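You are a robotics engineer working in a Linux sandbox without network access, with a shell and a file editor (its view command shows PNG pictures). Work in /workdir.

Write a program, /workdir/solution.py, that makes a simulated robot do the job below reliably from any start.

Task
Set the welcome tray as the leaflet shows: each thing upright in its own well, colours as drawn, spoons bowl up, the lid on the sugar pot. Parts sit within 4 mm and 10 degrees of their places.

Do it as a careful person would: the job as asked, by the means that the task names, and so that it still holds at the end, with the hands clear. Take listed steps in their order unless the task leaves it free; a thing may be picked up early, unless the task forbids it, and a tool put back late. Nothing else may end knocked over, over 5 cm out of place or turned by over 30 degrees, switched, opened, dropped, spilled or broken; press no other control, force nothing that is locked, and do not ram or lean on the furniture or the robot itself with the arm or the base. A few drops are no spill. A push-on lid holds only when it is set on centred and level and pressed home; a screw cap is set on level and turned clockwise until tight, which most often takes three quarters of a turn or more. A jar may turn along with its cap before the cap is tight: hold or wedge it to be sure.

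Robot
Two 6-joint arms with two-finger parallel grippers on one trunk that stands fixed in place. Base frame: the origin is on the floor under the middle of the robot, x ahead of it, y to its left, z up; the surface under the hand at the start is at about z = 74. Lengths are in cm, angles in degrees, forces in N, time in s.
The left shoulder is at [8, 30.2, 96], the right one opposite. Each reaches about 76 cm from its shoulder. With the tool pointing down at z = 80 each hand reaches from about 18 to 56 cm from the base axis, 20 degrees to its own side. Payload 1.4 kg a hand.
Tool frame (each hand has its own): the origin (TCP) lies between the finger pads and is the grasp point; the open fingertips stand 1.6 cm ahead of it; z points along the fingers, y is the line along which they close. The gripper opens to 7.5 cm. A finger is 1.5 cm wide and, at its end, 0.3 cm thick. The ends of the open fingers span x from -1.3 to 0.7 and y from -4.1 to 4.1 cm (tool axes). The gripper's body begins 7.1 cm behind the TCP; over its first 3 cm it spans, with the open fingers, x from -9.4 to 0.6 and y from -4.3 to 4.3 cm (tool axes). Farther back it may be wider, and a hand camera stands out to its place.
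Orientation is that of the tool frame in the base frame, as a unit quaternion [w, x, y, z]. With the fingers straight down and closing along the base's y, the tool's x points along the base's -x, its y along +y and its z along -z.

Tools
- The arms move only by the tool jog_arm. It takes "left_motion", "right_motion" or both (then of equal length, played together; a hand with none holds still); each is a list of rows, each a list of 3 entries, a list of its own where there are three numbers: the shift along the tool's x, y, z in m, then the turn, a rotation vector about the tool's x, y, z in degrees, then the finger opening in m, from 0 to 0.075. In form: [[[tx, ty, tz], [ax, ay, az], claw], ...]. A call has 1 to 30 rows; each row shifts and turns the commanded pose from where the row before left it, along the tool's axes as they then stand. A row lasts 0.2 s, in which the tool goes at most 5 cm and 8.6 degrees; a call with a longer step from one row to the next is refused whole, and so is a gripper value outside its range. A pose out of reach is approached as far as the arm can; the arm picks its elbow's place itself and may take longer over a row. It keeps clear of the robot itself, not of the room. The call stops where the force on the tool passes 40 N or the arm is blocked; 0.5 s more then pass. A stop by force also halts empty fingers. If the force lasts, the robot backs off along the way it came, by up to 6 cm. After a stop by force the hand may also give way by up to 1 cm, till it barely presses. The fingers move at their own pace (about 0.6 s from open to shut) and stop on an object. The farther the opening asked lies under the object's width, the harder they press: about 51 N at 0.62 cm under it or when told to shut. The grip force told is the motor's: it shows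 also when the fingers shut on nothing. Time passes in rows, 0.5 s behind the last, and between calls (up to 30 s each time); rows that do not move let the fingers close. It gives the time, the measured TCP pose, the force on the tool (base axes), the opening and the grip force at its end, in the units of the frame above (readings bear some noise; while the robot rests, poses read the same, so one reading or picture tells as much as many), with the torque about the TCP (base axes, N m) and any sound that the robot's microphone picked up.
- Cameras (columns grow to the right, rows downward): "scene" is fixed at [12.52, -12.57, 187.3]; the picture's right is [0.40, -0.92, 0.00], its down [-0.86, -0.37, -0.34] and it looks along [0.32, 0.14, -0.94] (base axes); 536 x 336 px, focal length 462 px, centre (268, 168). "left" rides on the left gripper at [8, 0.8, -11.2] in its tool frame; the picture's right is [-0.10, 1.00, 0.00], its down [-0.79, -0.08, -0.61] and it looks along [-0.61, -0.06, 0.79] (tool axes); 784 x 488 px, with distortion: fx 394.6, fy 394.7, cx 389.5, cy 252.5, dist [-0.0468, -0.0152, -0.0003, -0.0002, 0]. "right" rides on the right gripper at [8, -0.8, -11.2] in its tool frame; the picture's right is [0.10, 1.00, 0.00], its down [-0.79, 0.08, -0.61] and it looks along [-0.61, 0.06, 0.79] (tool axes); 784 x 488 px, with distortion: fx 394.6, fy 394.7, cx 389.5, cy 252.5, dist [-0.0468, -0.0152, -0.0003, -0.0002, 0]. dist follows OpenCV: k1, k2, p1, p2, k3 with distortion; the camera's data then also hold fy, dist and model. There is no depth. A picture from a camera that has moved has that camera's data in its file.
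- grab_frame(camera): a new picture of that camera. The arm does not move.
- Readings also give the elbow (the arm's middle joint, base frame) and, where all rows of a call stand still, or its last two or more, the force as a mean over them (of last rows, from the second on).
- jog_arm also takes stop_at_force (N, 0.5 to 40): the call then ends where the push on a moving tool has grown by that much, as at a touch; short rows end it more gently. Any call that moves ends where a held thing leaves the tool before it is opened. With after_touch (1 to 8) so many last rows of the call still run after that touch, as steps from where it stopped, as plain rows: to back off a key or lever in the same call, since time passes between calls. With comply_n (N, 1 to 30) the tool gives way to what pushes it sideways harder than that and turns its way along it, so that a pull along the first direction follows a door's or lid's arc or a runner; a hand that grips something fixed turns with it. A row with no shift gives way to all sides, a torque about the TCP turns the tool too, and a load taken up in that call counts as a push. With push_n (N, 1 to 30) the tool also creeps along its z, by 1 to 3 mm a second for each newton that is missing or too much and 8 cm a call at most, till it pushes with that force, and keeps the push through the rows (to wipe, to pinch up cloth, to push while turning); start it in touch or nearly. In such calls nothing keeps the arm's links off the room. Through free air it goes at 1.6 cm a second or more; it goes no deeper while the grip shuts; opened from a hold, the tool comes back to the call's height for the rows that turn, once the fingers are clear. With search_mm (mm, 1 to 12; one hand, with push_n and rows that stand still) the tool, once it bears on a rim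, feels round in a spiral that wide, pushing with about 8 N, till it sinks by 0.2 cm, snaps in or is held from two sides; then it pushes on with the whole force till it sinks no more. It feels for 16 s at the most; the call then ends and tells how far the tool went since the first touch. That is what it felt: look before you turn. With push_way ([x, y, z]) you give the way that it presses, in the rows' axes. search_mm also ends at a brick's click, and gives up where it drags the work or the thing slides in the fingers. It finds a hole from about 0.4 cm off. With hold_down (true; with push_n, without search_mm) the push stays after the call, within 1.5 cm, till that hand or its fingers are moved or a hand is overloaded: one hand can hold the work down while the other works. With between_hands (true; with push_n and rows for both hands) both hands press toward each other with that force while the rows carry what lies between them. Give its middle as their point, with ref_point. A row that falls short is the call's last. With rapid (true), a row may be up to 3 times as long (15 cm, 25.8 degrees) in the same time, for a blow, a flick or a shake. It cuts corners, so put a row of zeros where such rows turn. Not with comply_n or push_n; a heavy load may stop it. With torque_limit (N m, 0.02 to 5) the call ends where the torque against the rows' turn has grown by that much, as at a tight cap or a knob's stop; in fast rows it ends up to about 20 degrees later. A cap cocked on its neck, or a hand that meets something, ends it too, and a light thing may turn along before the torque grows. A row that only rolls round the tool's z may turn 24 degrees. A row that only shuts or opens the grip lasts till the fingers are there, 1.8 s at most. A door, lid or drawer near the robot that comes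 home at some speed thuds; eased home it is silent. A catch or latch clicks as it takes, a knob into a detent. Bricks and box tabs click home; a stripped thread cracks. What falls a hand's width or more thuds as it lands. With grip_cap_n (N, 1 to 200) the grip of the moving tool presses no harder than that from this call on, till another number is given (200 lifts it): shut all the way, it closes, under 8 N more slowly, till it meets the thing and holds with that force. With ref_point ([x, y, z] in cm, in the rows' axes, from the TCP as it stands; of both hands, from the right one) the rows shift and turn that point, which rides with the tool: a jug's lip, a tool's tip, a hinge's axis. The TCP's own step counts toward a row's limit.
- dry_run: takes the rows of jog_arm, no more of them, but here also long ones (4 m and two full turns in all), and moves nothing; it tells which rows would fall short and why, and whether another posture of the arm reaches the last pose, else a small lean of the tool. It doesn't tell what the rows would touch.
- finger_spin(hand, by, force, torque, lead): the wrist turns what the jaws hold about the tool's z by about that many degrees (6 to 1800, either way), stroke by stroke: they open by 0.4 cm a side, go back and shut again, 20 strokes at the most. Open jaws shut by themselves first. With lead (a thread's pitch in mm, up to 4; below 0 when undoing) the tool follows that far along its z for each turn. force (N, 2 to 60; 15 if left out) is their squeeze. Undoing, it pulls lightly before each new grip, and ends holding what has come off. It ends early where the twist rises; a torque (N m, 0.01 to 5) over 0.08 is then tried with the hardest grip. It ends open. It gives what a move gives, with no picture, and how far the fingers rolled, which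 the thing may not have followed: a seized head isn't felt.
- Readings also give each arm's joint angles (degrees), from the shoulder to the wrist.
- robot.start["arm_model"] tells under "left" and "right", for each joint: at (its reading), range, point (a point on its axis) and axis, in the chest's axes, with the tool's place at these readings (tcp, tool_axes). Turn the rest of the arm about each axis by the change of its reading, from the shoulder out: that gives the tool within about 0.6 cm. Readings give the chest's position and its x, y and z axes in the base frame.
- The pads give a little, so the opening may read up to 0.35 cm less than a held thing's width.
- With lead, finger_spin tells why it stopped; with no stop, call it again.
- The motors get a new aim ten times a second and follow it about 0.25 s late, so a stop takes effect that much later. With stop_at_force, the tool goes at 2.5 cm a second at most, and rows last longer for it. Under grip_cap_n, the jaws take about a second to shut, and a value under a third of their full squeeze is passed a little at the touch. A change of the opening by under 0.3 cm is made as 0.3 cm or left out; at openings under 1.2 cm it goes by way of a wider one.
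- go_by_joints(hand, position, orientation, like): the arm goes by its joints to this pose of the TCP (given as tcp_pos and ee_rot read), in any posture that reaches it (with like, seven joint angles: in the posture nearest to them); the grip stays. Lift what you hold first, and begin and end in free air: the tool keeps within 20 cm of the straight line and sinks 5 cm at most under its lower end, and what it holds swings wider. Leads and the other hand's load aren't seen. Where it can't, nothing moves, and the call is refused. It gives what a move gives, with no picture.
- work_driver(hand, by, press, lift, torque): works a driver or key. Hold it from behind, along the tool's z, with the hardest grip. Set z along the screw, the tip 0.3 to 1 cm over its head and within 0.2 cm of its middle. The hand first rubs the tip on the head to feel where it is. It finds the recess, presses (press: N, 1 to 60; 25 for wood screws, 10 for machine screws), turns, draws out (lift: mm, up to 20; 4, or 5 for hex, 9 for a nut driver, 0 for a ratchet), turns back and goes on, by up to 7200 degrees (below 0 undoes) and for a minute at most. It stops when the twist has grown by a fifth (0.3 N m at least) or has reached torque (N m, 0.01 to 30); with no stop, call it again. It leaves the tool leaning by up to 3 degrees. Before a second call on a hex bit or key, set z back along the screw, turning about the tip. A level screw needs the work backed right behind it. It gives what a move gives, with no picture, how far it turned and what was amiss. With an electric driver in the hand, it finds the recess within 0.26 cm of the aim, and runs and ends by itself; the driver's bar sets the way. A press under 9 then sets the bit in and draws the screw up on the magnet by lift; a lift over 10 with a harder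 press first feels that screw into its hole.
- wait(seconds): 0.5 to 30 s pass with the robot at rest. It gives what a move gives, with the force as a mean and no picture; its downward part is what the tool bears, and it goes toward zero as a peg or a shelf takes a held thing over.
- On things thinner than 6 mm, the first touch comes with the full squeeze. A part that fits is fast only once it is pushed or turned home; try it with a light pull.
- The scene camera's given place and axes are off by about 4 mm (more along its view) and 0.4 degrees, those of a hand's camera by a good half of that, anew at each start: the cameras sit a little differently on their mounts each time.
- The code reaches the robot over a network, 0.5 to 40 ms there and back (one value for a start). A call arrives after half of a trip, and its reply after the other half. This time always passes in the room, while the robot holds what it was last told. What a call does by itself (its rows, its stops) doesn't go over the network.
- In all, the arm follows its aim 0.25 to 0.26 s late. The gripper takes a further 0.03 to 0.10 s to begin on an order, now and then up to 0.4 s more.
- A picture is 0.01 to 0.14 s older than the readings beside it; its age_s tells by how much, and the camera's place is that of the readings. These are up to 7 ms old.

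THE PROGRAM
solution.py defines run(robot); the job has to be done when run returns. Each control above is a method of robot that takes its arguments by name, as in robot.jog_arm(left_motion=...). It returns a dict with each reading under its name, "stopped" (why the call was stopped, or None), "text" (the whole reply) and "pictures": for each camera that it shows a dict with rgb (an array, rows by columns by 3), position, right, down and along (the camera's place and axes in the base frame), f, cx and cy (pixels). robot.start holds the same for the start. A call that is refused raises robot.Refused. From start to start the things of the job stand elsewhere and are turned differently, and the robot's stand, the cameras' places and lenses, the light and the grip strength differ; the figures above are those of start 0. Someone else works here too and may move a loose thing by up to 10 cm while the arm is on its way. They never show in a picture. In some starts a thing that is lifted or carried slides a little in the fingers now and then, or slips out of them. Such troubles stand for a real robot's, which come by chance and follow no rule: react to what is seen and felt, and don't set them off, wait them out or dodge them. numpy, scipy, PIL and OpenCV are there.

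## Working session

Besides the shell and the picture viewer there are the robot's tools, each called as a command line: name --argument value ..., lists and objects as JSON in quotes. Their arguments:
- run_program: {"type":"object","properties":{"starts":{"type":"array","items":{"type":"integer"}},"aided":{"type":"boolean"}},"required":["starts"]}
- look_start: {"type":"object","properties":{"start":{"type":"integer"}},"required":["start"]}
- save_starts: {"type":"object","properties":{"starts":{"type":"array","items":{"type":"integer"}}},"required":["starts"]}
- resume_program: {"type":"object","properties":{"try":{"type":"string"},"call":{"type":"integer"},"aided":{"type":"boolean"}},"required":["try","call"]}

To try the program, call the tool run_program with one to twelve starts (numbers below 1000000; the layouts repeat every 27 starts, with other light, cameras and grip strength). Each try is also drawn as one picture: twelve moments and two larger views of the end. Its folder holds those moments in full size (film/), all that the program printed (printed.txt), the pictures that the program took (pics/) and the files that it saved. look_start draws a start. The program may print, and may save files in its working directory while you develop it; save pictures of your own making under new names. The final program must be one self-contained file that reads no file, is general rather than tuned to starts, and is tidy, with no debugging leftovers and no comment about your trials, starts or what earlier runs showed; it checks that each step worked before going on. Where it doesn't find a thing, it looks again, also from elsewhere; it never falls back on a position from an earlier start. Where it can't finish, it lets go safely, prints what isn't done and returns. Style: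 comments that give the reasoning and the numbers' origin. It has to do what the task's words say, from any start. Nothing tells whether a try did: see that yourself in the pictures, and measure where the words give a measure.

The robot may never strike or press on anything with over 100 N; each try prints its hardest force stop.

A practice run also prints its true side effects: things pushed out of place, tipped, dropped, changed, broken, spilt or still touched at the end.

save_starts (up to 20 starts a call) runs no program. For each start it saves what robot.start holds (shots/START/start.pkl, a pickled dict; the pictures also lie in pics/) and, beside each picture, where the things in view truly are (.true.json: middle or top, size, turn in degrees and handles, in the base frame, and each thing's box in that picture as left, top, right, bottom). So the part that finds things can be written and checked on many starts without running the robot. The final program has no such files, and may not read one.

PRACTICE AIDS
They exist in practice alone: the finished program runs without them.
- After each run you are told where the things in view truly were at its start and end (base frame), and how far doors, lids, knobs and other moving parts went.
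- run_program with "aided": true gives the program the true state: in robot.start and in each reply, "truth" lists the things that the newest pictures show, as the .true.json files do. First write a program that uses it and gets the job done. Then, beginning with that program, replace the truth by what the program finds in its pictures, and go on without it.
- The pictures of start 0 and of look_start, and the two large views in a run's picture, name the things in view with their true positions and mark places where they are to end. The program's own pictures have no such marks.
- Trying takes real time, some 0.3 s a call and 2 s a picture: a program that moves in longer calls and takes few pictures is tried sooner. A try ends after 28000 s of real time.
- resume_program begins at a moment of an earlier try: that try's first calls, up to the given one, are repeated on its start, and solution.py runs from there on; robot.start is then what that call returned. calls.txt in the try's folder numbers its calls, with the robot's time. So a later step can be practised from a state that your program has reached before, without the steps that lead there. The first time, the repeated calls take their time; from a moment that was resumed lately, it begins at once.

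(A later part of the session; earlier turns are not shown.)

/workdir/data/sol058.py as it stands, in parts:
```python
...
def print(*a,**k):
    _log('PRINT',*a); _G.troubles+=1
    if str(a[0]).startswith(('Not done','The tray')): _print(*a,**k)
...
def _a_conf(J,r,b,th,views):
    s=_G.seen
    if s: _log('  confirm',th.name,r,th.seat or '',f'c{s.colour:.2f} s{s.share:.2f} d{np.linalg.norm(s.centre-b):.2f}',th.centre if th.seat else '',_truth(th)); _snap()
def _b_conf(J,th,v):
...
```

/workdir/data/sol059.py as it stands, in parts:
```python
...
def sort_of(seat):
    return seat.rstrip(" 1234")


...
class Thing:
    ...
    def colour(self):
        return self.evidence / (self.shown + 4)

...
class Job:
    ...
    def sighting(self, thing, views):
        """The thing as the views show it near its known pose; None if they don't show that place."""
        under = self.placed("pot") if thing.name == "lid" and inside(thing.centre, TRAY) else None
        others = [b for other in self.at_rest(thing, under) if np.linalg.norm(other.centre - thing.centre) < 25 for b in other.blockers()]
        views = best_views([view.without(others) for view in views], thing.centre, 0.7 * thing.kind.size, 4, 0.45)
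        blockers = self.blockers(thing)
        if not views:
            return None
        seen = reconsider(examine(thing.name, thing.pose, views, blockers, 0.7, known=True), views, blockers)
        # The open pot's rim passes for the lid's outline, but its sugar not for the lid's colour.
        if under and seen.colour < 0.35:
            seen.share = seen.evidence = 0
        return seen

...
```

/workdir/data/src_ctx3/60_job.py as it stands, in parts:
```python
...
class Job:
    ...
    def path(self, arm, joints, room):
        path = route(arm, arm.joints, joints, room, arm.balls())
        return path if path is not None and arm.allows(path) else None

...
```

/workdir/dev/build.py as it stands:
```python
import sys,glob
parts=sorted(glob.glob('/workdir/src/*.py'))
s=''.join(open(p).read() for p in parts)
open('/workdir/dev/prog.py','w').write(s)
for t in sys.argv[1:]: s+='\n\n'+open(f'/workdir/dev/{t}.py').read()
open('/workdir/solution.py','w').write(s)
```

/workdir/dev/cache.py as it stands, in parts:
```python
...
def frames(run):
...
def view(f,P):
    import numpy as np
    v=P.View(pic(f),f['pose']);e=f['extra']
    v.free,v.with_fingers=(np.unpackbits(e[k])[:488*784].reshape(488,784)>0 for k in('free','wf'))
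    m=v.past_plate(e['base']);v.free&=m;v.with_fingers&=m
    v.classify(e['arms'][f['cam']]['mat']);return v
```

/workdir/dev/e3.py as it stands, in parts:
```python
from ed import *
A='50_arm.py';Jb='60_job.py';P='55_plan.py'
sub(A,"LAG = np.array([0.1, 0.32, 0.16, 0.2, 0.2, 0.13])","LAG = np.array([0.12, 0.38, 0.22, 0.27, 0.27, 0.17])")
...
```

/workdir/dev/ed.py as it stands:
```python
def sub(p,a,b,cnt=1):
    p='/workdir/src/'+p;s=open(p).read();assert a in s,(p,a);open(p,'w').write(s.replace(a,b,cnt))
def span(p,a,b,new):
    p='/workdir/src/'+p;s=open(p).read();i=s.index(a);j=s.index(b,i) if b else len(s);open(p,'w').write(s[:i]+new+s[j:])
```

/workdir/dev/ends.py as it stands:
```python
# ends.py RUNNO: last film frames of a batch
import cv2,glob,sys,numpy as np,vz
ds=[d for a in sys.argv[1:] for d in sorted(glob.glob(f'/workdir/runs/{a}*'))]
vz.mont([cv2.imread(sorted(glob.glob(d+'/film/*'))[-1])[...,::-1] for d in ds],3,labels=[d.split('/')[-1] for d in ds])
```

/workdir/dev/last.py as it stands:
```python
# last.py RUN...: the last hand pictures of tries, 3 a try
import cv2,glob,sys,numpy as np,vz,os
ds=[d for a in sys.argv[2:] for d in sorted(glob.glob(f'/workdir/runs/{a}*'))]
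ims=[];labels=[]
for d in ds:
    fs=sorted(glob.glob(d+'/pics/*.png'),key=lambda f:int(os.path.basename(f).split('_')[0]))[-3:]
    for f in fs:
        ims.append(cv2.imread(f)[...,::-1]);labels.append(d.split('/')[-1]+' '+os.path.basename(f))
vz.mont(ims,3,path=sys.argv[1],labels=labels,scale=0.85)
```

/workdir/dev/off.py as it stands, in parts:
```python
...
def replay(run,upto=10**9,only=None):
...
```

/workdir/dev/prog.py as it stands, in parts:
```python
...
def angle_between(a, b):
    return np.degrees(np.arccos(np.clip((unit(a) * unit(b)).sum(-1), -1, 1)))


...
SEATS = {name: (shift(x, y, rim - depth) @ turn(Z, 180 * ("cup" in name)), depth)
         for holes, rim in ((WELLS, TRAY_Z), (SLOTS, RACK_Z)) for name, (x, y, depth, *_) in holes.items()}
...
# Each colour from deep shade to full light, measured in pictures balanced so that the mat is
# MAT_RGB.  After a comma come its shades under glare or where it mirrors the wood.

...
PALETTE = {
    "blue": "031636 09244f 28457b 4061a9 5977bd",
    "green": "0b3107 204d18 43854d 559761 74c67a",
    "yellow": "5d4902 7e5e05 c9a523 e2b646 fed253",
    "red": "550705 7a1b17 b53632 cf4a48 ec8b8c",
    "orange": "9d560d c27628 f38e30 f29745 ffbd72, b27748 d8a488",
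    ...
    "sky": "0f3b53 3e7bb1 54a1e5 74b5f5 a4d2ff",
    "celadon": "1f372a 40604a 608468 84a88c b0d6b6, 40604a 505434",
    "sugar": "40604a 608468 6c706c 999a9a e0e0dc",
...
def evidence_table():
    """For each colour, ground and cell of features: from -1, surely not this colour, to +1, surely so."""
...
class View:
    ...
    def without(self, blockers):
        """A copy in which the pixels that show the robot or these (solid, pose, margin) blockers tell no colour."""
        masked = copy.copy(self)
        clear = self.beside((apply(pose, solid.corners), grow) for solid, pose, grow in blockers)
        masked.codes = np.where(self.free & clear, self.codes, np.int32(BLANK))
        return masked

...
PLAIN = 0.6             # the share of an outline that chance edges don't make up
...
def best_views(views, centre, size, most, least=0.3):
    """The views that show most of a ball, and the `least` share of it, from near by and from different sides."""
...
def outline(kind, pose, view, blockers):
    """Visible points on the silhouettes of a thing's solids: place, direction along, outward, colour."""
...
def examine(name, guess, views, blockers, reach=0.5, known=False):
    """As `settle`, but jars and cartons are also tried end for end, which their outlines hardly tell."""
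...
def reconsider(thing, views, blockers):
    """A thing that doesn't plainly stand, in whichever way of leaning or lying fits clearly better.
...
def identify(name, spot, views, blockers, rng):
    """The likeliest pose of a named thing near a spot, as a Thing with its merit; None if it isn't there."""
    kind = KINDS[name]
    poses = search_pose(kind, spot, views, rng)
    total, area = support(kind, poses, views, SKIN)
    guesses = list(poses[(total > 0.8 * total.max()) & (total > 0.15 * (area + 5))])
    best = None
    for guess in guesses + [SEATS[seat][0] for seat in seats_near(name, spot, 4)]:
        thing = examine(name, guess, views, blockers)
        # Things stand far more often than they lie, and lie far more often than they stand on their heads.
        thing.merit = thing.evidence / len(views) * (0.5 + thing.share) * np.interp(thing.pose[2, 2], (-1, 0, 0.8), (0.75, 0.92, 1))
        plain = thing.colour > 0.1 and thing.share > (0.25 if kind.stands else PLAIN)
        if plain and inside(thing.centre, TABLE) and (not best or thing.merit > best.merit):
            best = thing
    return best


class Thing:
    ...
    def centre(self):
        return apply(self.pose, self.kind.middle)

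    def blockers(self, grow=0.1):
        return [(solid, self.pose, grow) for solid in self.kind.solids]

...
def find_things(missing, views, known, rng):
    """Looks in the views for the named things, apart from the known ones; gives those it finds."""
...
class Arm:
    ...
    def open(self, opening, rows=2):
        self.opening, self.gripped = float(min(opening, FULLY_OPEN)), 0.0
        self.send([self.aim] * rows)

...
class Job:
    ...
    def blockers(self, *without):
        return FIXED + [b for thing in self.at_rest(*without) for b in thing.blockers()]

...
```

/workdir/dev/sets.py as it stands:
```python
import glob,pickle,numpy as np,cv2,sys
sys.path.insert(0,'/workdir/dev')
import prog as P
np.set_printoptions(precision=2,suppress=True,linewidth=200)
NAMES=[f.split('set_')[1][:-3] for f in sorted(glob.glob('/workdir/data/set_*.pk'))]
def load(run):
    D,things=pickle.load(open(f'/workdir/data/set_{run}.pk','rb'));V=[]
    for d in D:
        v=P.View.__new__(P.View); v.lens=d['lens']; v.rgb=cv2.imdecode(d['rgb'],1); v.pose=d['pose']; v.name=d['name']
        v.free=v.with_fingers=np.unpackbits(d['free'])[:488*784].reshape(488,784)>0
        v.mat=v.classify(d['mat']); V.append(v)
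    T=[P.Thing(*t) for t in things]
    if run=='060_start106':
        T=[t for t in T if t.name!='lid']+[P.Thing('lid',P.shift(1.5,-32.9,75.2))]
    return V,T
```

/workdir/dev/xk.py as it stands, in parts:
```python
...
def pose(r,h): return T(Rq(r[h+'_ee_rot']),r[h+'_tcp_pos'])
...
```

```bash
cd /workdir/dev; cat > fs.py <<'E'
# fs.py TAG [k/n]: find_things on all the saved surveys, against what was found before
from sets import *
import time
tag=sys.argv[1]; k,n=map(int,(sys.argv[2] if len(sys.argv)>2 else '0/1').split('/'))
f=open(f'/tmp/fs_{tag}_{k}.txt','w')
for run in NAMES[k::n]:
    V,T=load(run); t0=time.process_time()
    known=[t for t in T if t.name in('spoon','card')]; want=[t for t in T if t not in known]
    found=P.find_things([t.name for t in want],V,known,np.random.default_rng(1))
    for t in want:
        c=[x for x in found if x.name==t.name]
        x=min(c,key=lambda x:np.linalg.norm(x.centre-t.centre)) if c else None
        print(run,t.name.replace(' ','_'),*(['MISSING',9,0,0,0] if x is None else ['ok',round(np.linalg.norm(x.centre-t.centre),2),round(P.angle_between(x.pose[:3,2],t.pose[:3,2])),round(x.colour,2),round(float(x.share),2)]),round(time.process_time()-t0),file=f,flush=True)
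E
cp prog.py /tmp/prog_old.py
cat > /tmp/e1.py <<'E'
from ed import *
sub('22_colours.py','''"celadon": "1f372a 40604a 608468 84a88c b0d6b6, 40604a 505434",''','''"celadon": "1f372a 40604a 608468 84a88c b0d6b6, 40604a 505434, 354e44 526f63 708e7e 97b3a4",''')
sub('22_colours.py','''After a comma come its shades under glare or where it mirrors the wood.''','''After a comma come its shades under glare or where it mirrors the wood or the sky.''')
E
export OMP_NUM_THREADS=1; export PYTHONPATH=.:$PYTHONPATH; python /tmp/e1.py; python - <<'E'
import glob
open('/workdir/dev/prog.py','w').write(''.join(open(p).read() for p in sorted(glob.glob('/workdir/src/*.py'))))
E
diff prog.py /tmp/prog_old.py; (python fs.py new 0/2 & python fs.py new 1/2; wait); cat /tmp/fs_new_*.txt | awk '$3!="ok" || $4>0.5 || $5>15 || $6<0.35 || $7<0.45'
```

```text
382c382
< # MAT_RGB.  After a comma come its shades under glare or where it mirrors the wood or the sky.
---
> # MAT_RGB.  After a comma come its shades under glare or where it mirrors the wood.
396c396
<     "celadon": "1f372a 40604a 608468 84a88c b0d6b6, 40604a 505434, 354e44 526f63 708e7e 97b3a4",
---
>     "celadon": "1f372a 40604a 608468 84a88c b0d6b6, 40604a 505434",
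Still running in the background as job /tmp/bash_jobs.1000/2b31f89e959c (pid 18257).
```

```bash
cat /tmp/bash_jobs.1000/2b31f89e959c/stdout | tail -n +9; cat /tmp/bash_jobs.1000/2b31f89e959c/stderr; cat /tmp/fs_new_*.txt | wc -l; for n in lid pot; do cat /tmp/fs_new_*.txt | awk -v n=$n '$2==n{print $6"/"$7}' | sort -n | tr '\n' ' '; echo; done
```

```text
035_start12 purple_jam ok 0.39 8 0.24 0.41 48
038_start17 milk ok 0.02 0 0.32 0.93 43
044_start11 pot ok 0.02 0 0.27 0.76 41
052_start21 cup ok 1.06 61 0.4 0.36 39
059_start101 green_tea ok 1.21 147 0.48 0.97 33
059_start103 purple_jam ok 0.17 10 0.17 0.65 41
059_start105 gold_capsule ok 0.23 91 0.6 0.55 38
059_start105 cup ok 0.48 77 0.58 0.55 38
060_start107 purple_jam ok 0.01 0 0.25 0.85 37
038_start15 cup ok 0.86 95 0.25 0.48 38
040_start13 gold_capsule ok 0.88 0 0.76 0.68 38
040_start13 teal_capsule ok 0.82 0 0.87 0.83 38
040_start13 red_jam ok 0.82 0 0.77 0.73 38
040_start13 orange_jam ok 0.83 0 0.66 0.64 38
040_start13 teal_capsule ok 0.86 84 0.81 0.78 38
040_start13 green_tea ok 0.56 13 0.69 0.68 38
040_start13 blue_tea ok 0.76 0 0.81 0.96 38
040_start13 gold_capsule ok 0.97 1 0.71 0.6 38
040_start13 yellow_tea ok 0.56 0 0.69 0.82 38
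040_start13 milk ok 0.75 0 0.56 0.93 38
040_start19 gold_capsule ok 0.28 167 0.59 0.51 42
040_start19 shortbread ok 29.97 0 0.8 0.71 42
041_start3 pot ok 0.06 0 0.31 0.68 40
041_start3 green_tea ok 0.2 174 0.44 0.49 40
044_start16 purple_jam ok 0.04 0 0.33 0.67 45
052_start2 gold_capsule ok 0.7 0 0.86 0.8 36
052_start2 gold_capsule ok 0.89 0 0.81 0.82 36
052_start2 shortbread ok 0.88 0 0.85 0.86 36
052_start2 orange_jam ok 0.54 6 0.78 0.84 36
052_start2 shortbread ok 0.99 0 0.76 0.8 36
052_start2 teal_capsule ok 0.63 0 0.88 0.85 36
052_start2 green_tea ok 0.55 0 0.8 0.87 36
052_start2 purple_jam ok 0.76 0 0.63 0.75 36
052_start2 yellow_tea ok 1.01 0 0.83 0.92 36
052_start2 milk ok 0.82 0 0.62 0.93 36
052_start23 gold_capsule ok 0.15 84 0.58 0.71 40
058_start22 purple_jam ok 0.02 0 0.24 0.67 45
058_start43 milk ok 0.07 0 0.29 0.76 44
058_start43 purple_jam ok 0.44 12 0.22 0.32 44
059_start100 shortbread ok 0.0 0 0.23 0.83 38
059_start102 cup ok 2.09 120 0.48 0.33 33
059_start104 gold_capsule ok 77.67 0 0.72 0.54 37
060_start106 cup ok 0.47 16 0.65 0.5 42
060_start106 lid ok 0.48 0 0.34 0.87 42
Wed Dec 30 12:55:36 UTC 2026
697
0.34/0.87 0.54/0.96 0.58/0.79 0.61/0.68 0.62/0.78 0.62/0.86 0.64/0.59 0.64/0.62 0.64/0.64 0.64/0.87 0.65/0.86 0.66/0.71 0.67/0.77 0.67/0.89 0.7/0.81 0.71/0.71 0.71/0.85 0.72/0.64 0.72/0.7 0.72/0.72 0.72/0.74 0.72/0.75 0.72/0.79 0.73/0.85 0.74/0.76 0.75/0.74 0.76/0.87 0.77/0.8 0.77/0.92 0.78/0.84 0.79/0.76 0.8/0.48 0.8/0.73 0.81/0.71 0.81/0.77 0.81/0.84 0.82/0.78 0.82/0.83 0.82/0.93 0.85/0.71 0.86/0.85 
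0.27/0.76 0.31/0.68 0.39/0.67 0.4/0.68 0.42/0.77 0.44/0.76 0.45/0.81 0.47/0.71 0.49/0.72 0.51/0.69 0.52/0.66 0.52/0.73 0.52/0.77 0.52/0.8 0.53/0.72 0.54/0.73 0.54/0.74 0.55/0.68 0.55/0.68 0.55/0.72 0.55/0.72 0.56/0.78 0.57/0.57 0.57/0.66 0.57/0.72 0.57/0.81 0.59/0.69 0.59/0.74 0.59/0.78 0.59/0.8 0.6/0.59 0.6/0.65 0.6/0.76 0.62/0.71 0.64/0.71 0.64/0.71 0.64/0.76 0.67/0.75 0.67/0.75 0.7/0.74 0.72/0.79 
```

```bash
cd /workdir/dev; cat > /tmp/t.py <<'E'
import sys,glob,pickle,numpy as np,cache,prog as P
new=P.EVIDENCE; P.PALETTE['celadon']=P.PALETTE['celadon'].rsplit(',',1)[0]; old=P.evidence_table()
for run in sys.argv[1:]:
    F=cache.frames(run); ks=sorted(F)
    st=lambda k:{s for n,p,s in F[k]['first']}
    opn=[k for k in ks if 'pot' in st(k) and 'lid' not in st(k)][:2]; shut=ks[-4:]
    row=[]
    for ids in (opn,shut):
        if not ids: continue
        T=[P.Thing(*t) for t in F[ids[-1]]['first'] if t[0] not in('pot','lid')]
        bl=[b for t in T for b in t.blockers()]
        V=P.best_views([cache.view(F[k],P).without(bl) for k in ids],P.SEATS['lid'][0][:3,3],2,4,.45)
        if not V: continue
        for P.EVIDENCE in (old,new):
            s=P.reconsider(P.examine('lid',P.SEATS['lid'][0],V,bl+P.FIXED,.7,known=True),V,bl+P.FIXED); row.append(f"{'open' if ids is opn else 'shut'} c{s.colour:.2f}")
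    print(run,*row,flush=True)
E
cat > /tmp/t2.py <<'E'
from sets import *
new=P.EVIDENCE; P.PALETTE['celadon']=P.PALETTE['celadon'].rsplit(',',1)[0]; old=P.evidence_table()
for run,name in (('040_start19','shortbread'),('059_start104','gold capsule')):
    V,T=load(run); known=[t for t in T if t.name in('spoon','card')]; want=[t for t in T if t not in known]
    print(run,'stored',[t.centre for t in T if t.name==name])
    for P.EVIDENCE in (old,new):
        print('  ',[t.centre for t in P.find_things([t.name for t in want],V,known,np.random.default_rng(1)) if t.name==name],flush=True)
E
export OMP_NUM_THREADS=1; export PYTHONPATH=.:$PYTHONPATH; (python /tmp/t.py 058_start22 058_start24 058_start32 058_start35 058_start43 058_start47 052_start2 052_start21 052_start23 052_start25 044_start6 044_start9 044_start11 041_start3 041_start4 041_start26 > /tmp/o1.txt 2>&1 & python /tmp/t2.py > /tmp/o2.txt 2>&1; wait); cat /tmp/o1.txt /tmp/o2.txt
```

```text
058_start22 open c0.16 open c0.24 shut c0.82 shut c0.86
058_start24 open c0.20 open c0.30 shut c0.78 shut c0.85
058_start32 open c0.13 open c0.19 shut c0.83 shut c0.86
058_start35 open c0.18 open c0.25 shut c0.77 shut c0.85
058_start43 open c0.04 open c0.10 shut c0.81 shut c0.84
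058_start47 open c0.12 open c0.28 shut c0.80 shut c0.83
052_start2 open c0.17 open c0.20 shut c0.88 shut c0.92
052_start21 open c0.16 open c0.29 shut c0.85 shut c0.88
052_start23 open c0.04 open c0.09 shut c0.77 shut c0.83
052_start25 open c0.29 open c0.39 shut c0.79 shut c0.83
044_start6 open c0.19 open c0.25 shut c0.86 shut c0.89
044_start9 open c0.13 open c0.19 shut c0.92 shut c0.93
044_start11 open c0.11 open c0.17 shut c0.85 shut c0.86
041_start3 open c0.34 open c0.40 shut c0.60 shut c0.63
041_start4 open c0.15 open c0.21 shut c0.85 shut c0.89
041_start26 open c0.13 open c0.19 shut c0.85 shut c0.89
040_start19 stored [array([-18.65,  34.97,  78.99]), array([10.62, 41.54, 79.  ])]
   [array([-18.62,  34.98,  79.02])]
   [array([-18.62,  34.98,  79.02])]
059_start104 stored [array([-12.26,  40.52,  76.69]), array([  7.23, -34.63,  78.7 ])]
   [array([-12.27,  40.52,  76.7 ]), array([  7.29, -34.98,  78.76])]
   [array([-12.26,  40.52,  76.7 ]), array([-20.35,  47.47,  75.64])]
```

```bash
cd /workdir/dev; cat > /tmp/e1.py <<'E'
from ed import *
sub('60_job.py','''        # The open pot's rim passes for the lid's outline, but its sugar not for the lid's colour.
        if under and seen.colour < 0.35:''','''        # The open pot's rim passes for the lid's outline, but its sugar scores 0.4 at most for the lid's colour.
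        if under and seen.colour < 0.5:''')
E
cat > /tmp/t.py <<'E'
from off import *
for run in sys.argv[1:]:
    ns=sorted(int(os.path.basename(f).split('_')[0]) for f in glob.glob(f'/workdir/runs/{run}/pics/*.png'))
    J,V=replay(run,only=lambda n:n<40 or n>=ns[-4])
    J.things=[P.Thing(P.sort_of(s),P.SEATS[s][0],s) for s in P.STEPS]
    bl=[b for t in J.things if t.name not in('pot','lid') for b in t.blockers()]
    W=P.best_views([v.without(bl) for v in V[-4:]],P.SEATS['lid'][0][:3,3],2,4,.45)
    s=P.reconsider(P.examine('lid',P.SEATS['lid'][0],W,bl+P.FIXED,.7,known=True),W,bl+P.FIXED)
    print(run,f'c{s.colour:.2f} s{s.share:.2f}',s.seat,flush=True)
E
export OMP_NUM_THREADS=1; export PYTHONPATH=.:$PYTHONPATH; python /tmp/e1.py; python build.py; (python /tmp/t.py $(cd ../runs; ls -d 059*) > /tmp/o1.txt 2>&1 & python /tmp/t.py $(cd ../runs; ls -d 060*) > /tmp/o2.txt 2>&1; wait); cat /tmp/o1.txt /tmp/o2.txt; diff ../solution.py ../data/sol059.py
```

```text
059_start100 c0.86 s0.87 lid
059_start101 c0.85 s0.82 lid
059_start102 c0.90 s0.82 lid
059_start103 c0.87 s0.77 lid
059_start104 c0.77 s0.85 lid
059_start105 c0.87 s0.85 lid
060_start106 c0.42 s0.61 lid
060_start107 c0.83 s0.68 lid
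060_start108 c0.92 s0.93 lid
060_start109 c0.89 s0.60 lid
060_start110 c0.75 s0.89 lid
060_start111 c0.71 s0.54 lid
382c382
< # MAT_RGB.  After a comma come its shades under glare or where it mirrors the wood or the sky.
---
> # MAT_RGB.  After a comma come its shades under glare or where it mirrors the wood.
396c396
<     "celadon": "1f372a 40604a 608468 84a88c b0d6b6, 40604a 505434, 354e44 526f63 708e7e 97b3a4",
---
>     "celadon": "1f372a 40604a 608468 84a88c b0d6b6, 40604a 505434",
2109,2110c2109,2110
<         # The open pot's rim passes for the lid's outline, but its sugar scores 0.4 at most for the lid's colour.
<         if under and seen.colour < 0.5:
---
>         # The open pot's rim passes for the lid's outline, but its sugar not for the lid's colour.
>         if under and seen.colour < 0.35:
```

```bash
cd /workdir/dev; cp prog.py /tmp/progA.py; cat > /tmp/e1.py <<'E'
from ed import *
sub('60_job.py','but its sugar scores 0.4 at most for','but its sugar scores only 0.1 to 0.4 for')
sub('40_things.py','''    guesses = list(poses[(total > 0.8 * total.max()) & (total > 0.15 * (area + 5))])
''','''    guesses = list(poses[(total >= total.max() - 0.2 * abs(total.max())) & (total > -0.15 * area)])
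''')
sub('40_things.py','''        plain = thing.colour > 0.1 and thing.share > (0.25 if kind.stands else PLAIN)
''','''        # In odd light its colours may tell nothing either way; then it takes a very good outline.
        plain = thing.colour > (-0.15 if thing.share > 0.75 else 0.12) and thing.share > (0.25 if kind.stands else PLAIN)
''')
E
cat > /tmp/ph.py <<'E'
# phantoms: everything is known, yet one more of each sort is asked for
from sets import *
import importlib.util,time
sp=importlib.util.spec_from_file_location('A','/tmp/progA.py'); A=importlib.util.module_from_spec(sp); sp.loader.exec_module(A)
k=int(sys.argv[1])
if k==0:
    V,T=load('060_start106'); keep=P.EVIDENCE; P.PALETTE['celadon']=P.PALETTE['celadon'].rsplit(',',1)[0]; P.EVIDENCE=P.evidence_table()
    print('old palette, new rule',[(t.centre,t.colour,t.share) for t in P.find_things(['lid'],V,[t for t in T if t.name!='lid'],np.random.default_rng(1))]); P.EVIDENCE=keep
for run in [n for n in NAMES if n[:3] in('058','059','060')][k::2]:
    V,T=load(run); names=list(dict.fromkeys(t.name for t in T))
    for tag,M in (('before',A),('after',P)):
        t0=time.process_time(); f=M.find_things(names,V,[M.Thing(t.name,t.pose,t.seat) for t in T],np.random.default_rng(1))
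        print(run,tag,round(time.process_time()-t0),[f'{t.name} {t.centre.round()} c{t.colour:.2f} s{t.share:.2f}' for t in f],flush=True)
E
export OMP_NUM_THREADS=1; export PYTHONPATH=.:$PYTHONPATH; python /tmp/e1.py; python build.py; (python /tmp/ph.py 0 > /tmp/o1.txt 2>&1 & python /tmp/ph.py 1 > /tmp/o2.txt 2>&1; wait); cat /tmp/o1.txt /tmp/o2.txt
```

```text
Still running in the background as job /tmp/bash_jobs.1000/f884ee1aded6 (pid 18979).
```

```bash
cat /tmp/bash_jobs.1000/f884ee1aded6/rc; cat /tmp/o1.txt /tmp/o2.txt
```

```text
0
old palette, new rule []
058_start22 before 21 ['spoon [-21. -21.  76.] c0.62 s0.60', 'gold capsule [  7. -34.  79.] c0.49 s0.37']
058_start22 after 54 ['spoon [-21. -21.  76.] c0.62 s0.60', 'gold capsule [  7. -34.  79.] c0.49 s0.37', 'lid [10. 34. 76.] c0.11 s0.50']
058_start32 before 22 ['spoon [  7. -36.  77.] c0.73 s0.59', 'gold capsule [ 11. -40.  79.] c0.21 s0.57']
058_start32 after 29 ['spoon [  7. -36.  77.] c0.73 s0.59', 'gold capsule [ 11. -40.  79.] c0.21 s0.57']
058_start43 before 9 []
058_start43 after 14 []
059_start100 before 10 []
059_start100 after 49 ['gold capsule [ 13. -41.  76.] c-0.26 s0.43', 'spoon [ 13. -42.  74.] c0.61 s0.63']
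059_start102 before 56 ['gold capsule [  8. -36.  79.] c0.19 s0.74', 'spoon [-21. -34.  75.] c0.59 s0.74', 'lid [10. 34. 78.] c-0.26 s0.44', 'green tea [ 14. -37.  80.] c0.11 s0.23']
059_start102 after 54 ['gold capsule [  8. -36.  79.] c0.19 s0.74', 'green tea [ 13. -37.  80.] c0.06 s0.24', 'spoon [-21. -34.  75.] c0.59 s0.74']
059_start104 before 37 ['spoon [ 13. -47.  74.] c0.58 s0.61', 'gold capsule [-20.  47.  76.] c0.56 s0.62']
059_start104 after 43 ['spoon [ 13. -47.  74.] c0.58 s0.61', 'gold capsule [-20.  47.  76.] c0.56 s0.62']
060_start106 before 21 ['gold capsule [  8. -35.  79.] c0.56 s0.49']
060_start106 after 23 ['gold capsule [  8. -35.  79.] c0.56 s0.49']
060_start108 before 34 ['spoon [ 13. -47.  74.] c0.70 s0.64', 'gold capsule [  8. -36.  79.] c0.38 s0.56']
060_start108 after 38 ['spoon [ 13. -47.  74.] c0.70 s0.64', 'gold capsule [  8. -36.  79.] c0.38 s0.56']
060_start110 before 34 ['spoon [-21.  12.  75.] c0.77 s0.82', 'yellow tea [  9. -35.  81.] c-0.12 s0.47', 'lid [10. 28. 77.] c-0.07 s0.31']
060_start110 after 60 ['spoon [-21.  12.  75.] c0.77 s0.82', 'yellow tea [  9. -35.  81.] c-0.12 s0.47', 'lid [10. 28. 77.] c-0.07 s0.31']
058_start24 before 28 ['gold capsule [  8. -34.  79.] c0.24 s0.50', 'spoon [  7. -27.  77.] c0.63 s0.67']
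058_start24 after 47 ['gold capsule [  8. -34.  79.] c0.24 s0.50', 'spoon [  7. -27.  77.] c0.63 s0.67']
058_start35 before 23 ['spoon [  7. -34.  77.] c0.59 s0.62', 'gold capsule [  8. -35.  78.] c0.36 s0.32']
058_start35 after 27 ['spoon [  7. -34.  77.] c0.59 s0.62', 'gold capsule [  8. -35.  78.] c0.36 s0.32']
058_start47 before 33 ['gold capsule [  7. -36.  79.] c0.24 s0.32', 'spoon [  7. -37.  77.] c0.59 s0.67']
058_start47 after 59 ['gold capsule [  7. -36.  79.] c0.24 s0.32', 'spoon [  7. -37.  77.] c0.59 s0.67']
059_start101 before 22 ['spoon [-21.  28.  75.] c0.66 s0.72', 'gold capsule [  7. -37.  79.] c0.48 s0.39']
059_start101 after 37 ['spoon [-21.  28.  75.] c0.66 s0.72', 'gold capsule [  7. -37.  79.] c0.48 s0.39']
059_start103 before 19 ['spoon [  7. -34.  77.] c0.60 s0.75', 'gold capsule [  7. -35.  79.] c0.49 s0.47']
059_start103 after 22 ['spoon [  7. -34.  77.] c0.60 s0.75', 'gold capsule [  7. -35.  79.] c0.49 s0.47']
059_start105 before 31 ['spoon [  7. -35.  77.] c0.64 s0.56', 'gold capsule [  7. -35.  79.] c0.45 s0.46', 'orange jam [ 11. -38.  79.] c0.20 s0.84']
059_start105 after 56 ['spoon [  7. -35.  77.] c0.64 s0.56', 'gold capsule [  7. -35.  79.] c0.45 s0.46', 'orange jam [ 11. -38.  79.] c0.20 s0.84', 'lid [10. 39. 77.] c-0.10 s0.29']
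060_start107 before 26 ['gold capsule [  7. -37.  79.] c0.36 s0.51']
060_start107 after 44 ['gold capsule [  7. -37.  79.] c0.36 s0.51']
060_start109 before 25 ['spoon [  7. -31.  77.] c0.74 s0.71', 'yellow tea [  9. -35.  80.] c-0.16 s0.44', 'lid [ 13. -38.  78.] c-0.07 s0.68']
060_start109 after 38 ['spoon [  7. -31.  77.] c0.74 s0.71', 'yellow tea [  9. -35.  80.] c-0.16 s0.44', 'orange jam [13. 32. 76.] c0.14 s0.31', 'lid [ 13. -38.  78.] c-0.07 s0.68']
060_start111 before 15 []
060_start111 after 24 []
```

```bash
cd /workdir/dev; cat > /tmp/e1.py <<'E'
from ed import *
sub('40_things.py','''    guesses = list(poses[(total >= total.max() - 0.2 * abs(total.max())) & (total > -0.15 * area)])
''','''    guesses = list(poses[(total > 0.8 * total.max()) & (total > 0.15 * (area + 5))])
''')
sub('40_things.py','''        # In odd light its colours may tell nothing either way; then it takes a very good outline.
        plain = thing.colour > (-0.15 if thing.share > 0.75 else 0.12) and thing.share > (0.25 if kind.stands else PLAIN)
''','''        plain = thing.colour > 0.1 and thing.share > (0.25 if kind.stands else PLAIN)
''')
E
export PYTHONPATH=.:$PYTHONPATH; python /tmp/e1.py; python build.py; diff ../solution.py ../data/sol059.py; cp ../solution.py ../data/sol061.py; python -c "import prog"
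```

```text
382c382
< # MAT_RGB.  After a comma come its shades under glare or where it mirrors the wood or the sky.
---
> # MAT_RGB.  After a comma come its shades under glare or where it mirrors the wood.
396c396
<     "celadon": "1f372a 40604a 608468 84a88c b0d6b6, 40604a 505434, 354e44 526f63 708e7e 97b3a4",
---
>     "celadon": "1f372a 40604a 608468 84a88c b0d6b6, 40604a 505434",
2109,2110c2109,2110
<         # The open pot's rim passes for the lid's outline, but its sugar scores only 0.1 to 0.4 for the lid's colour.
<         if under and seen.colour < 0.5:
---
>         # The open pot's rim passes for the lid's outline, but its sugar not for the lid's colour.
>         if under and seen.colour < 0.35:
```

run_program --starts '[106,112,113,114,115,116]'

```text
start 106: the program ran to its end; ended at 1334 s after 942 calls; force stops 0; side effects: none; picture: runs/061_start106/film.png
truly, at the start (base frame, cm): blue tea carton middle [53.1, 19.9, 78.4], turned 153.0 degrees; green tea carton middle [48.8, 39.1, 78.4], turned -153.0 degrees; yellow tea carton middle [54.4, 27.2, 78.4], turned 111.0 degrees; shortbread packet middle [30.1, 25.3, 79.0], turned 95.0 degrees; shortbread packet middle [40.3, 26.5, 79.0], turned 133.0 degrees; small milk bottle middle [41.1, 20.6, 79.8], turned -83.0 degrees; mini red jam jar middle [25.1, 16.4, 77.4], turned 10.0 degrees; mini orange jam jar middle [35.0, 21.5, 77.4], turned -90.0 degrees; mini purple jam jar middle [37.9, 33.0, 77.4], turned -37.0 degrees; gold coffee capsule middle [26.5, 36.0, 76.7], turned -90.0 degrees; teal coffee capsule middle [25.1, 7.7, 76.7], turned -130.0 degrees; gold coffee capsule middle [25.1, 30.6, 76.7], turned -78.0 degrees; teal coffee capsule middle [23.5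, 23.3, 76.7], turned -24.0 degrees; blue rimmed cup middle [42.0, -47.1, 77.7], turned 164.0 degrees; coffee spoon middle [52.4, -25.2, 80.9], turned -90.0 degrees; blue rimmed cup middle [25.9, -38.8, 78.1], turned 6.0 degrees
truly, at the end (base frame, cm): blue tea carton middle [49.3, 11.6, 79.0], turned 90.0 degrees; green tea carton middle [49.2, 5.9, 79.0], turned 91.0 degrees; yellow tea carton middle [49.3, 0.1, 79.0], turned 90.0 degrees; shortbread packet middle [49.3, -6.0, 79.6], turned 90.0 degrees; shortbread packet middle [49.3, -10.5, 79.6], turned 90.0 degrees; small milk bottle middle [49.3, -16.6, 80.4], turned -77.0 degrees; mini red jam jar middle [42.5, 11.7, 78.2], turned 109.0 degrees; mini orange jam jar middle [42.5, 5.4, 78.2], turned -87.0 degrees; mini purple jam jar middle [42.5, -0.6, 78.2], turned 98.0 degrees; gold coffee capsule middle [35.6, 12.8, 77.7], turned -85.0 degrees; teal coffee capsule middle [35.5, 7.7, 77.7], turned 84.0 degrees; gold coffee capsule middle [35.6, 2.8, 77.7], turned 164.0 degrees; teal coffee capsule middle [35.5, -2.3, 77.7], turned -120.0 degrees; blue rimmed cup middle [34.9, -8.4, 79.1], turned -179.0 degrees; coffee spoon middle [42.7, -17.8, 81.0], turned -91.0 degrees; blue rimmed cup middle [34.9, -16.4, 79.1], turned -179.0 degrees
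purple jam: the purple jam needs another grip
pot: the pot needs another grip
The tray is set.

start 112: the program ran to its end; ended at 1536 s after 1010 calls; force stops 0; side effects: none; picture: runs/061_start112/film.png
truly, at the start (base frame, cm): blue tea carton middle [53.1, 19.5, 78.4], turned -10.0 degrees; green tea carton middle [51.5, 36.5, 78.4], turned -90.0 degrees; yellow tea carton middle [49.6, 26.2, 78.4], turned -168.0 degrees; shortbread packet middle [32.0, 46.6, 74.8], turned 153.0 degrees; shortbread packet middle [42.0, 29.7, 79.0], turned 165.0 degrees; small milk bottle middle [43.5, 22.0, 79.8], turned -90.0 degrees; mini red jam jar middle [28.0, 34.6, 77.4], turned -113.0 degrees; mini orange jam jar middle [37.1, 21.2, 77.4], turned 141.0 degrees; mini purple jam jar middle [35.0, 36.5, 77.4], turned -90.0 degrees; gold coffee capsule middle [43.3, 44.6, 75.6], turned -179.0 degrees; teal coffee capsule middle [23.9, 22.5, 76.7], turned 5.0 degrees; gold coffee capsule middle [44.5, 34.5, 76.7], turned -4.0 degrees; teal coffee capsule middle [26.2, 4.3, 76.7], turned -10.0 degrees; blue rimmed cup middle [40.3, -47.6, 77.5], turned -154.0 degrees; coffee spoon middle [52.4, -25.2, 80.9], turned -90.0 degrees; blue rimmed cup middle [22.1, -43.0, 78.1], turned 141.0 degrees
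truly, at the end (base frame, cm): blue tea carton middle [49.3, 11.7, 79.0], turned -89.0 degrees; green tea carton middle [49.3, 5.8, 79.0], turned 91.0 degrees; yellow tea carton middle [49.3, 0.1, 79.0], turned 90.0 degrees; shortbread packet middle [49.3, -10.5, 79.6], turned 89.0 degrees; shortbread packet middle [49.3, -6.1, 79.6], turned 90.0 degrees; small milk bottle middle [49.3, -16.6, 80.4], turned -96.0 degrees; mini red jam jar middle [42.5, 11.7, 78.2], turned 137.0 degrees; mini orange jam jar middle [42.5, 5.5, 78.2], turned 114.0 degrees; mini purple jam jar middle [42.5, -0.8, 78.2], turned -170.0 degrees; gold coffee capsule middle [35.7, 2.6, 77.7], turned -34.0 degrees; teal coffee capsule middle [35.7, -2.4, 77.7], turned -87.0 degrees; gold coffee capsule middle [35.7, 12.7, 77.7], turned 111.0 degrees; teal coffee capsule middle [35.7, 7.6, 77.7], turned -150.0 degrees; blue rimmed cup middle [34.9, -16.4, 79.1], turned 180.0 degrees; coffee spoon middle [42.8, -17.8, 81.0], turned -90.0 degrees; blue rimmed cup middle [34.9, -8.4, 79.1], turned -179.0 degrees
pot: the pot needs another grip
pot: the pot had to be looked at from elsewhere
pot: the pot is not where it was
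gold capsule 2: the gold capsule needs another grip
gold capsule 2: the gold capsule needs another grip
cup 1: the cup needs another grip
The tray is set.

start 113: the program ran to its end; ended at 1597 s after 1129 calls; force stops 0; side effects: none; picture: runs/061_start113/film.png
truly, at the start (base frame, cm): blue tea carton middle [54.7, 16.1, 78.4], turned 93.0 degrees; green tea carton middle [47.9, 32.2, 78.4], turned -79.0 degrees; yellow tea carton middle [51.5, 23.7, 78.4], turned -90.0 degrees; shortbread packet middle [43.5, 31.0, 79.0], turned -90.0 degrees; shortbread packet middle [25.4, -0.8, 79.0], turned -66.0 degrees; small milk bottle middle [43.5, 17.0, 79.8], turned -90.0 degrees; mini red jam jar middle [26.2, -7.3, 77.4], turned 138.0 degrees; mini orange jam jar middle [35.0, 16.5, 77.4], turned -90.0 degrees; mini purple jam jar middle [35.7, 35.4, 77.4], turned 99.0 degrees; gold coffee capsule middle [29.4, 35.1, 76.7], turned 103.0 degrees; teal coffee capsule middle [26.4, -13.7, 76.7], turned 8.0 degrees; gold coffee capsule middle [23.1, 33.0, 76.7], turned -134.0 degrees; teal coffee capsule middle [35.1, 24.4, 76.7], turned -51.0 degrees; blue rimmed cup middle [40.8, -31.1, 78.1], turned 15.0 degrees; coffee spoon middle [52.4, -30.2, 80.9], turned -90.0 degrees; blue rimmed cup middle [29.0, -32.3, 78.1], turned 76.0 degrees
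truly, at the end (base frame, cm): blue tea carton middle [49.3, 6.6, 79.0], turned 90.0 degrees; green tea carton middle [49.2, 0.8, 79.0], turned -90.0 degrees; yellow tea carton middle [49.2, -4.9, 79.0], turned -90.0 degrees; shortbread packet middle [49.3, -15.5, 79.6], turned -90.0 degrees; shortbread packet middle [49.2, -11.2, 79.6], turned -90.0 degrees; small milk bottle middle [49.3, -21.7, 80.4], turned -97.0 degrees; mini red jam jar middle [42.5, 6.6, 78.2], turned -178.0 degrees; mini orange jam jar middle [42.4, 0.4, 78.2], turned 79.0 degrees; mini purple jam jar middle [42.5, -5.8, 78.2], turned -29.0 degrees; gold coffee capsule middle [35.7, 7.7, 77.7], turned 136.0 degrees; teal coffee capsule middle [35.6, -7.2, 77.7], turned 94.0 degrees; gold coffee capsule middle [35.7, -2.4, 77.7], turned 95.0 degrees; teal coffee capsule middle [35.6, 2.6, 77.7], turned -92.0 degrees; blue rimmed cup middle [34.9, -21.6, 79.1], turned -179.0 degrees; coffee spoon middle [43.0, -18.9, 81.0], turned -90.0 degrees; blue rimmed cup middle [34.8, -13.3, 79.1], turned -179.0 degrees
the shortbread does not go down there
purple jam: the purple jam needs another grip
cup 1: the cup had to be looked at from elsewhere
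The tray is set.

start 114: the program ran to its end; ended at 3168 s after 2111 calls; force stops 0; side effects: none; picture: runs/061_start114/film.png
truly, at the start (base frame, cm): blue tea carton middle [61.5, 18.8, 78.4], turned 21.0 degrees; green tea carton middle [59.2, 40.1, 78.4], turned -135.0 degrees; yellow tea carton middle [61.5, 28.7, 78.4], turned -90.0 degrees; shortbread packet middle [36.1, 25.5, 79.0], turned 28.0 degrees; shortbread packet middle [52.2, 40.3, 79.0], turned -21.0 degrees; small milk bottle middle [55.1, 21.1, 79.8], turned -89.0 degrees; mini red jam jar middle [55.3, 29.2, 77.4], turned 54.0 degrees; mini orange jam jar middle [32.8, 33.1, 77.4], turned -103.0 degrees; mini purple jam jar middle [45.0, 23.1, 77.4], turned 101.0 degrees; gold coffee capsule middle [28.9, 40.3, 75.5], turned 78.0 degrees; teal coffee capsule middle [45.6, 29.4, 76.7], turned 93.0 degrees; gold coffee capsule middle [35.6, 2.2, 76.7], turned 19.0 degrees; teal coffee capsule middle [29.7, 16.1, 75.5], turned -96.0 degrees; blue rimmed cup middle [32.9, -22.6, 78.1], turned -74.0 degrees; coffee spoon middle [62.4, -25.2, 80.9], turned -90.0 degrees; blue rimmed cup middle [34.0, -32.4, 78.1], turned 2.0 degrees
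truly, at the end (base frame, cm): blue tea carton middle [59.4, 11.8, 79.0], turned -90.0 degrees; green tea carton middle [59.4, 6.0, 79.0], turned 90.0 degrees; yellow tea carton middle [59.3, 0.1, 79.0], turned -90.0 degrees; shortbread packet middle [59.3, -6.1, 79.6], turned -90.0 degrees; shortbread packet middle [59.3, -10.5, 79.6], turned 90.0 degrees; small milk bottle middle [59.3, -16.7, 80.4], turned -109.0 degrees; mini red jam jar middle [52.5, 11.8, 78.2], turned 41.0 degrees; mini orange jam jar middle [52.5, 5.5, 78.2], turned 161.0 degrees; mini purple jam jar middle [52.5, -0.7, 78.2], turned 45.0 degrees; gold coffee capsule middle [45.7, 2.8, 77.7], turned -79.0 degrees; teal coffee capsule middle [45.8, 7.7, 77.7], turned 56.0 degrees; gold coffee capsule middle [45.8, 12.7, 77.7], turned 33.0 degrees; teal coffee capsule middle [45.8, -2.3, 77.7], turned 95.0 degrees; blue rimmed cup middle [44.9, -8.2, 79.1], turned -179.0 degrees; coffee spoon middle [53.0, -17.9, 81.0], turned -90.0 degrees; blue rimmed cup middle [44.9, -16.5, 79.1], turned 179.0 degrees
blue tea: the yellow tea is not where it was
blue tea: the blue tea needs another grip
blue tea: the blue tea is not where it was
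blue tea: the blue tea is not where it was
blue tea: the blue tea needs another grip
blue tea: the blue tea needs another grip
green tea: the green tea is not where it was
green tea: the green tea is not where it was
green tea: the green tea is not where it was
shortbread 2: the shortbread needs another grip
card: the card slipped out of the fingers
card: nothing found that can be moved there
card: nothing found that can be moved there
card: nothing found that can be moved there
teal capsule 1: the teal capsule needs another grip
teal capsule 2: the teal capsule needs another grip
teal capsule 2: the teal capsule needs another grip
teal capsule 2: the teal capsule needs another grip
teal capsule 2: the teal capsule needs another grip
teal capsule 2: the teal capsule needs another grip
cup 1: the cup slipped out of the fingers
card: nothing found that can be moved there
card: nothing found that can be moved there
card: nothing found that can be moved there
card: nothing found that can be moved there
card: nothing found that can be moved there
card: nothing found that can be moved there
Not done: card

start 115: the program ran to its end; ended at 1441 s after 934 calls; force stops 0; side effects: none; picture: runs/061_start115/film.png
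truly, at the start (base frame, cm): blue tea carton middle [52.8, 27.4, 78.4], turned -59.0 degrees; green tea carton middle [43.6, 25.1, 78.4], turned -61.0 degrees; yellow tea carton middle [51.6, 20.8, 78.4], turned 179.0 degrees; shortbread packet middle [45.9, 35.4, 79.0], turned 34.0 degrees; shortbread packet middle [35.2, 42.1, 74.8], turned -169.0 degrees; small milk bottle middle [45.1, 15.2, 79.8], turned 38.0 degrees; mini red jam jar middle [26.9, -0.6, 77.4], turned -137.0 degrees; mini orange jam jar middle [37.2, 18.1, 77.4], turned -88.0 degrees; mini purple jam jar middle [37.6, 26.7, 77.4], turned -29.0 degrees; gold coffee capsule middle [29.6, 30.1, 76.7], turned 171.0 degrees; teal coffee capsule middle [18.8, 27.3, 75.5], turned -78.0 degrees; gold coffee capsule middle [26.2, 39.0, 75.6], turned 180.0 degrees; teal coffee capsule middle [30.0, 23.7, 76.7], turned 95.0 degrees; blue rimmed cup middle [25.8, -15.4, 78.1], turned 169.0 degrees; coffee spoon middle [52.4, -30.2, 80.9], turned -90.0 degrees; blue rimmed cup middle [23.4, -45.4, 78.1], turned 123.0 degrees
truly, at the end (base frame, cm): blue tea carton middle [49.3, 6.8, 79.0], turned -90.0 degrees; green tea carton middle [49.2, 0.9, 79.0], turned -89.0 degrees; yellow tea carton middle [49.2, -5.0, 79.0], turned 90.0 degrees; shortbread packet middle [49.3, -11.2, 79.6], turned 90.0 degrees; shortbread packet middle [49.3, -15.5, 79.6], turned 90.0 degrees; small milk bottle middle [49.4, -21.7, 80.4], turned 36.0 degrees; mini red jam jar middle [42.5, 6.6, 78.2], turned -83.0 degrees; mini orange jam jar middle [42.5, 0.4, 78.2], turned 70.0 degrees; mini purple jam jar middle [42.4, -5.8, 78.2], turned -138.0 degrees; gold coffee capsule middle [35.7, 7.7, 77.7], turned 45.0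 degrees; teal coffee capsule middle [35.7, -7.4, 77.7], turned 36.0 degrees; gold coffee capsule middle [35.8, -2.3, 77.7], turned -11.0 degrees; teal coffee capsule middle [35.5, 2.7, 77.7], turned -8.0 degrees; blue rimmed cup middle [34.9, -13.4, 79.1], turned 180.0 degrees; coffee spoon middle [42.8, -18.9, 81.0], turned -91.0 degrees; blue rimmed cup middle [34.9, -21.5, 79.1], turned 180.0 degrees
purple jam: the purple jam needs another grip
The tray is set.

start 116: the program ran to its end; ended at 2543 s after 1678 calls; force stops 0; side effects: none; picture: runs/061_start116/film.png
truly, at the start (base frame, cm): blue tea carton middle [63.8, 14.9, 78.4], turned 59.0 degrees; green tea carton middle [61.5, 31.5, 78.4], turned -90.0 degrees; yellow tea carton middle [61.5, 23.7, 78.4], turned -90.0 degrees; shortbread packet middle [47.4, 34.6, 79.0], turned 84.0 degrees; shortbread packet middle [55.1, 22.8, 79.0], turned 49.0 degrees; small milk bottle middle [50.8, 16.4, 79.8], turned 82.0 degrees; mini red jam jar middle [46.5, 24.9, 77.4], turned 85.0 degrees; mini orange jam jar middle [45.0, 16.5, 77.4], turned -90.0 degrees; mini purple jam jar middle [42.7, 33.2, 77.4], turned -94.0 degrees; gold coffee capsule middle [36.0, 9.0, 76.7], turned 66.0 degrees; teal coffee capsule middle [35.0, 2.4, 76.7], turned -2.0 degrees; gold coffee capsule middle [53.6, 30.5, 76.7], turned -8.0 degrees; teal coffee capsule middle [36.5, -5.3, 76.7], turned 21.0 degrees; blue rimmed cup middle [38.7, -30.7, 78.1], turned -172.0 degrees; coffee spoon middle [62.4, -30.2, 80.9], turned -90.0 degrees; blue rimmed cup middle [45.2, -40.7, 78.1], turned 154.0 degrees
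truly, at the end (base frame, cm): blue tea carton middle [59.4, 6.7, 79.0], turned 89.0 degrees; green tea carton middle [59.4, 0.8, 79.0], turned -90.0 degrees; yellow tea carton middle [59.4, -4.9, 79.0], turned -91.0 degrees; shortbread packet middle [59.4, -11.0, 79.6], turned 90.0 degrees; shortbread packet middle [59.5, -15.5, 79.6], turned 90.0 degrees; small milk bottle middle [59.4, -21.6, 80.4], turned 68.0 degrees; mini red jam jar middle [52.6, 6.6, 78.2], turned 96.0 degrees; mini orange jam jar middle [52.6, 0.4, 78.2], turned -81.0 degrees; mini purple jam jar middle [52.6, -5.8, 78.2], turned 148.0 degrees; gold coffee capsule middle [45.8, 7.8, 77.7], turned -116.0 degrees; teal coffee capsule middle [45.9, 2.7, 77.7], turned -170.0 degrees; gold coffee capsule middle [45.9, -2.3, 77.7], turned -70.0 degrees; teal coffee capsule middle [45.8, -7.2, 77.7], turned -177.0 degrees; blue rimmed cup middle [45.0, -21.5, 79.1], turned 179.0 degrees; coffee spoon middle [52.8, -18.9, 81.0], turned -91.0 degrees; blue rimmed cup middle [45.1, -13.3, 79.1], turned -179.0 degrees
yellow tea: the yellow tea had to be looked at from elsewhere
pot: the pot slipped out of the fingers
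pot: the pot had to be looked at from elsewhere
the cup does not go down there
the cup does not go down there
the cup does not go down there
the cup does not go down there
the cup does not go down there
cup 1: no way to set the cup down
cup 1: the cup slipped out of the fingers
The tray is set.
```

```bash
cd /workdir/dev; python ends.py 061; cp /tmp/a.png /tmp/c.png; python last.py /tmp/a.png 061_start106 061_start112 061_start113; python last.py /tmp/b.png 061_start114 061_start115 061_start116
```

```text
(no output)
```

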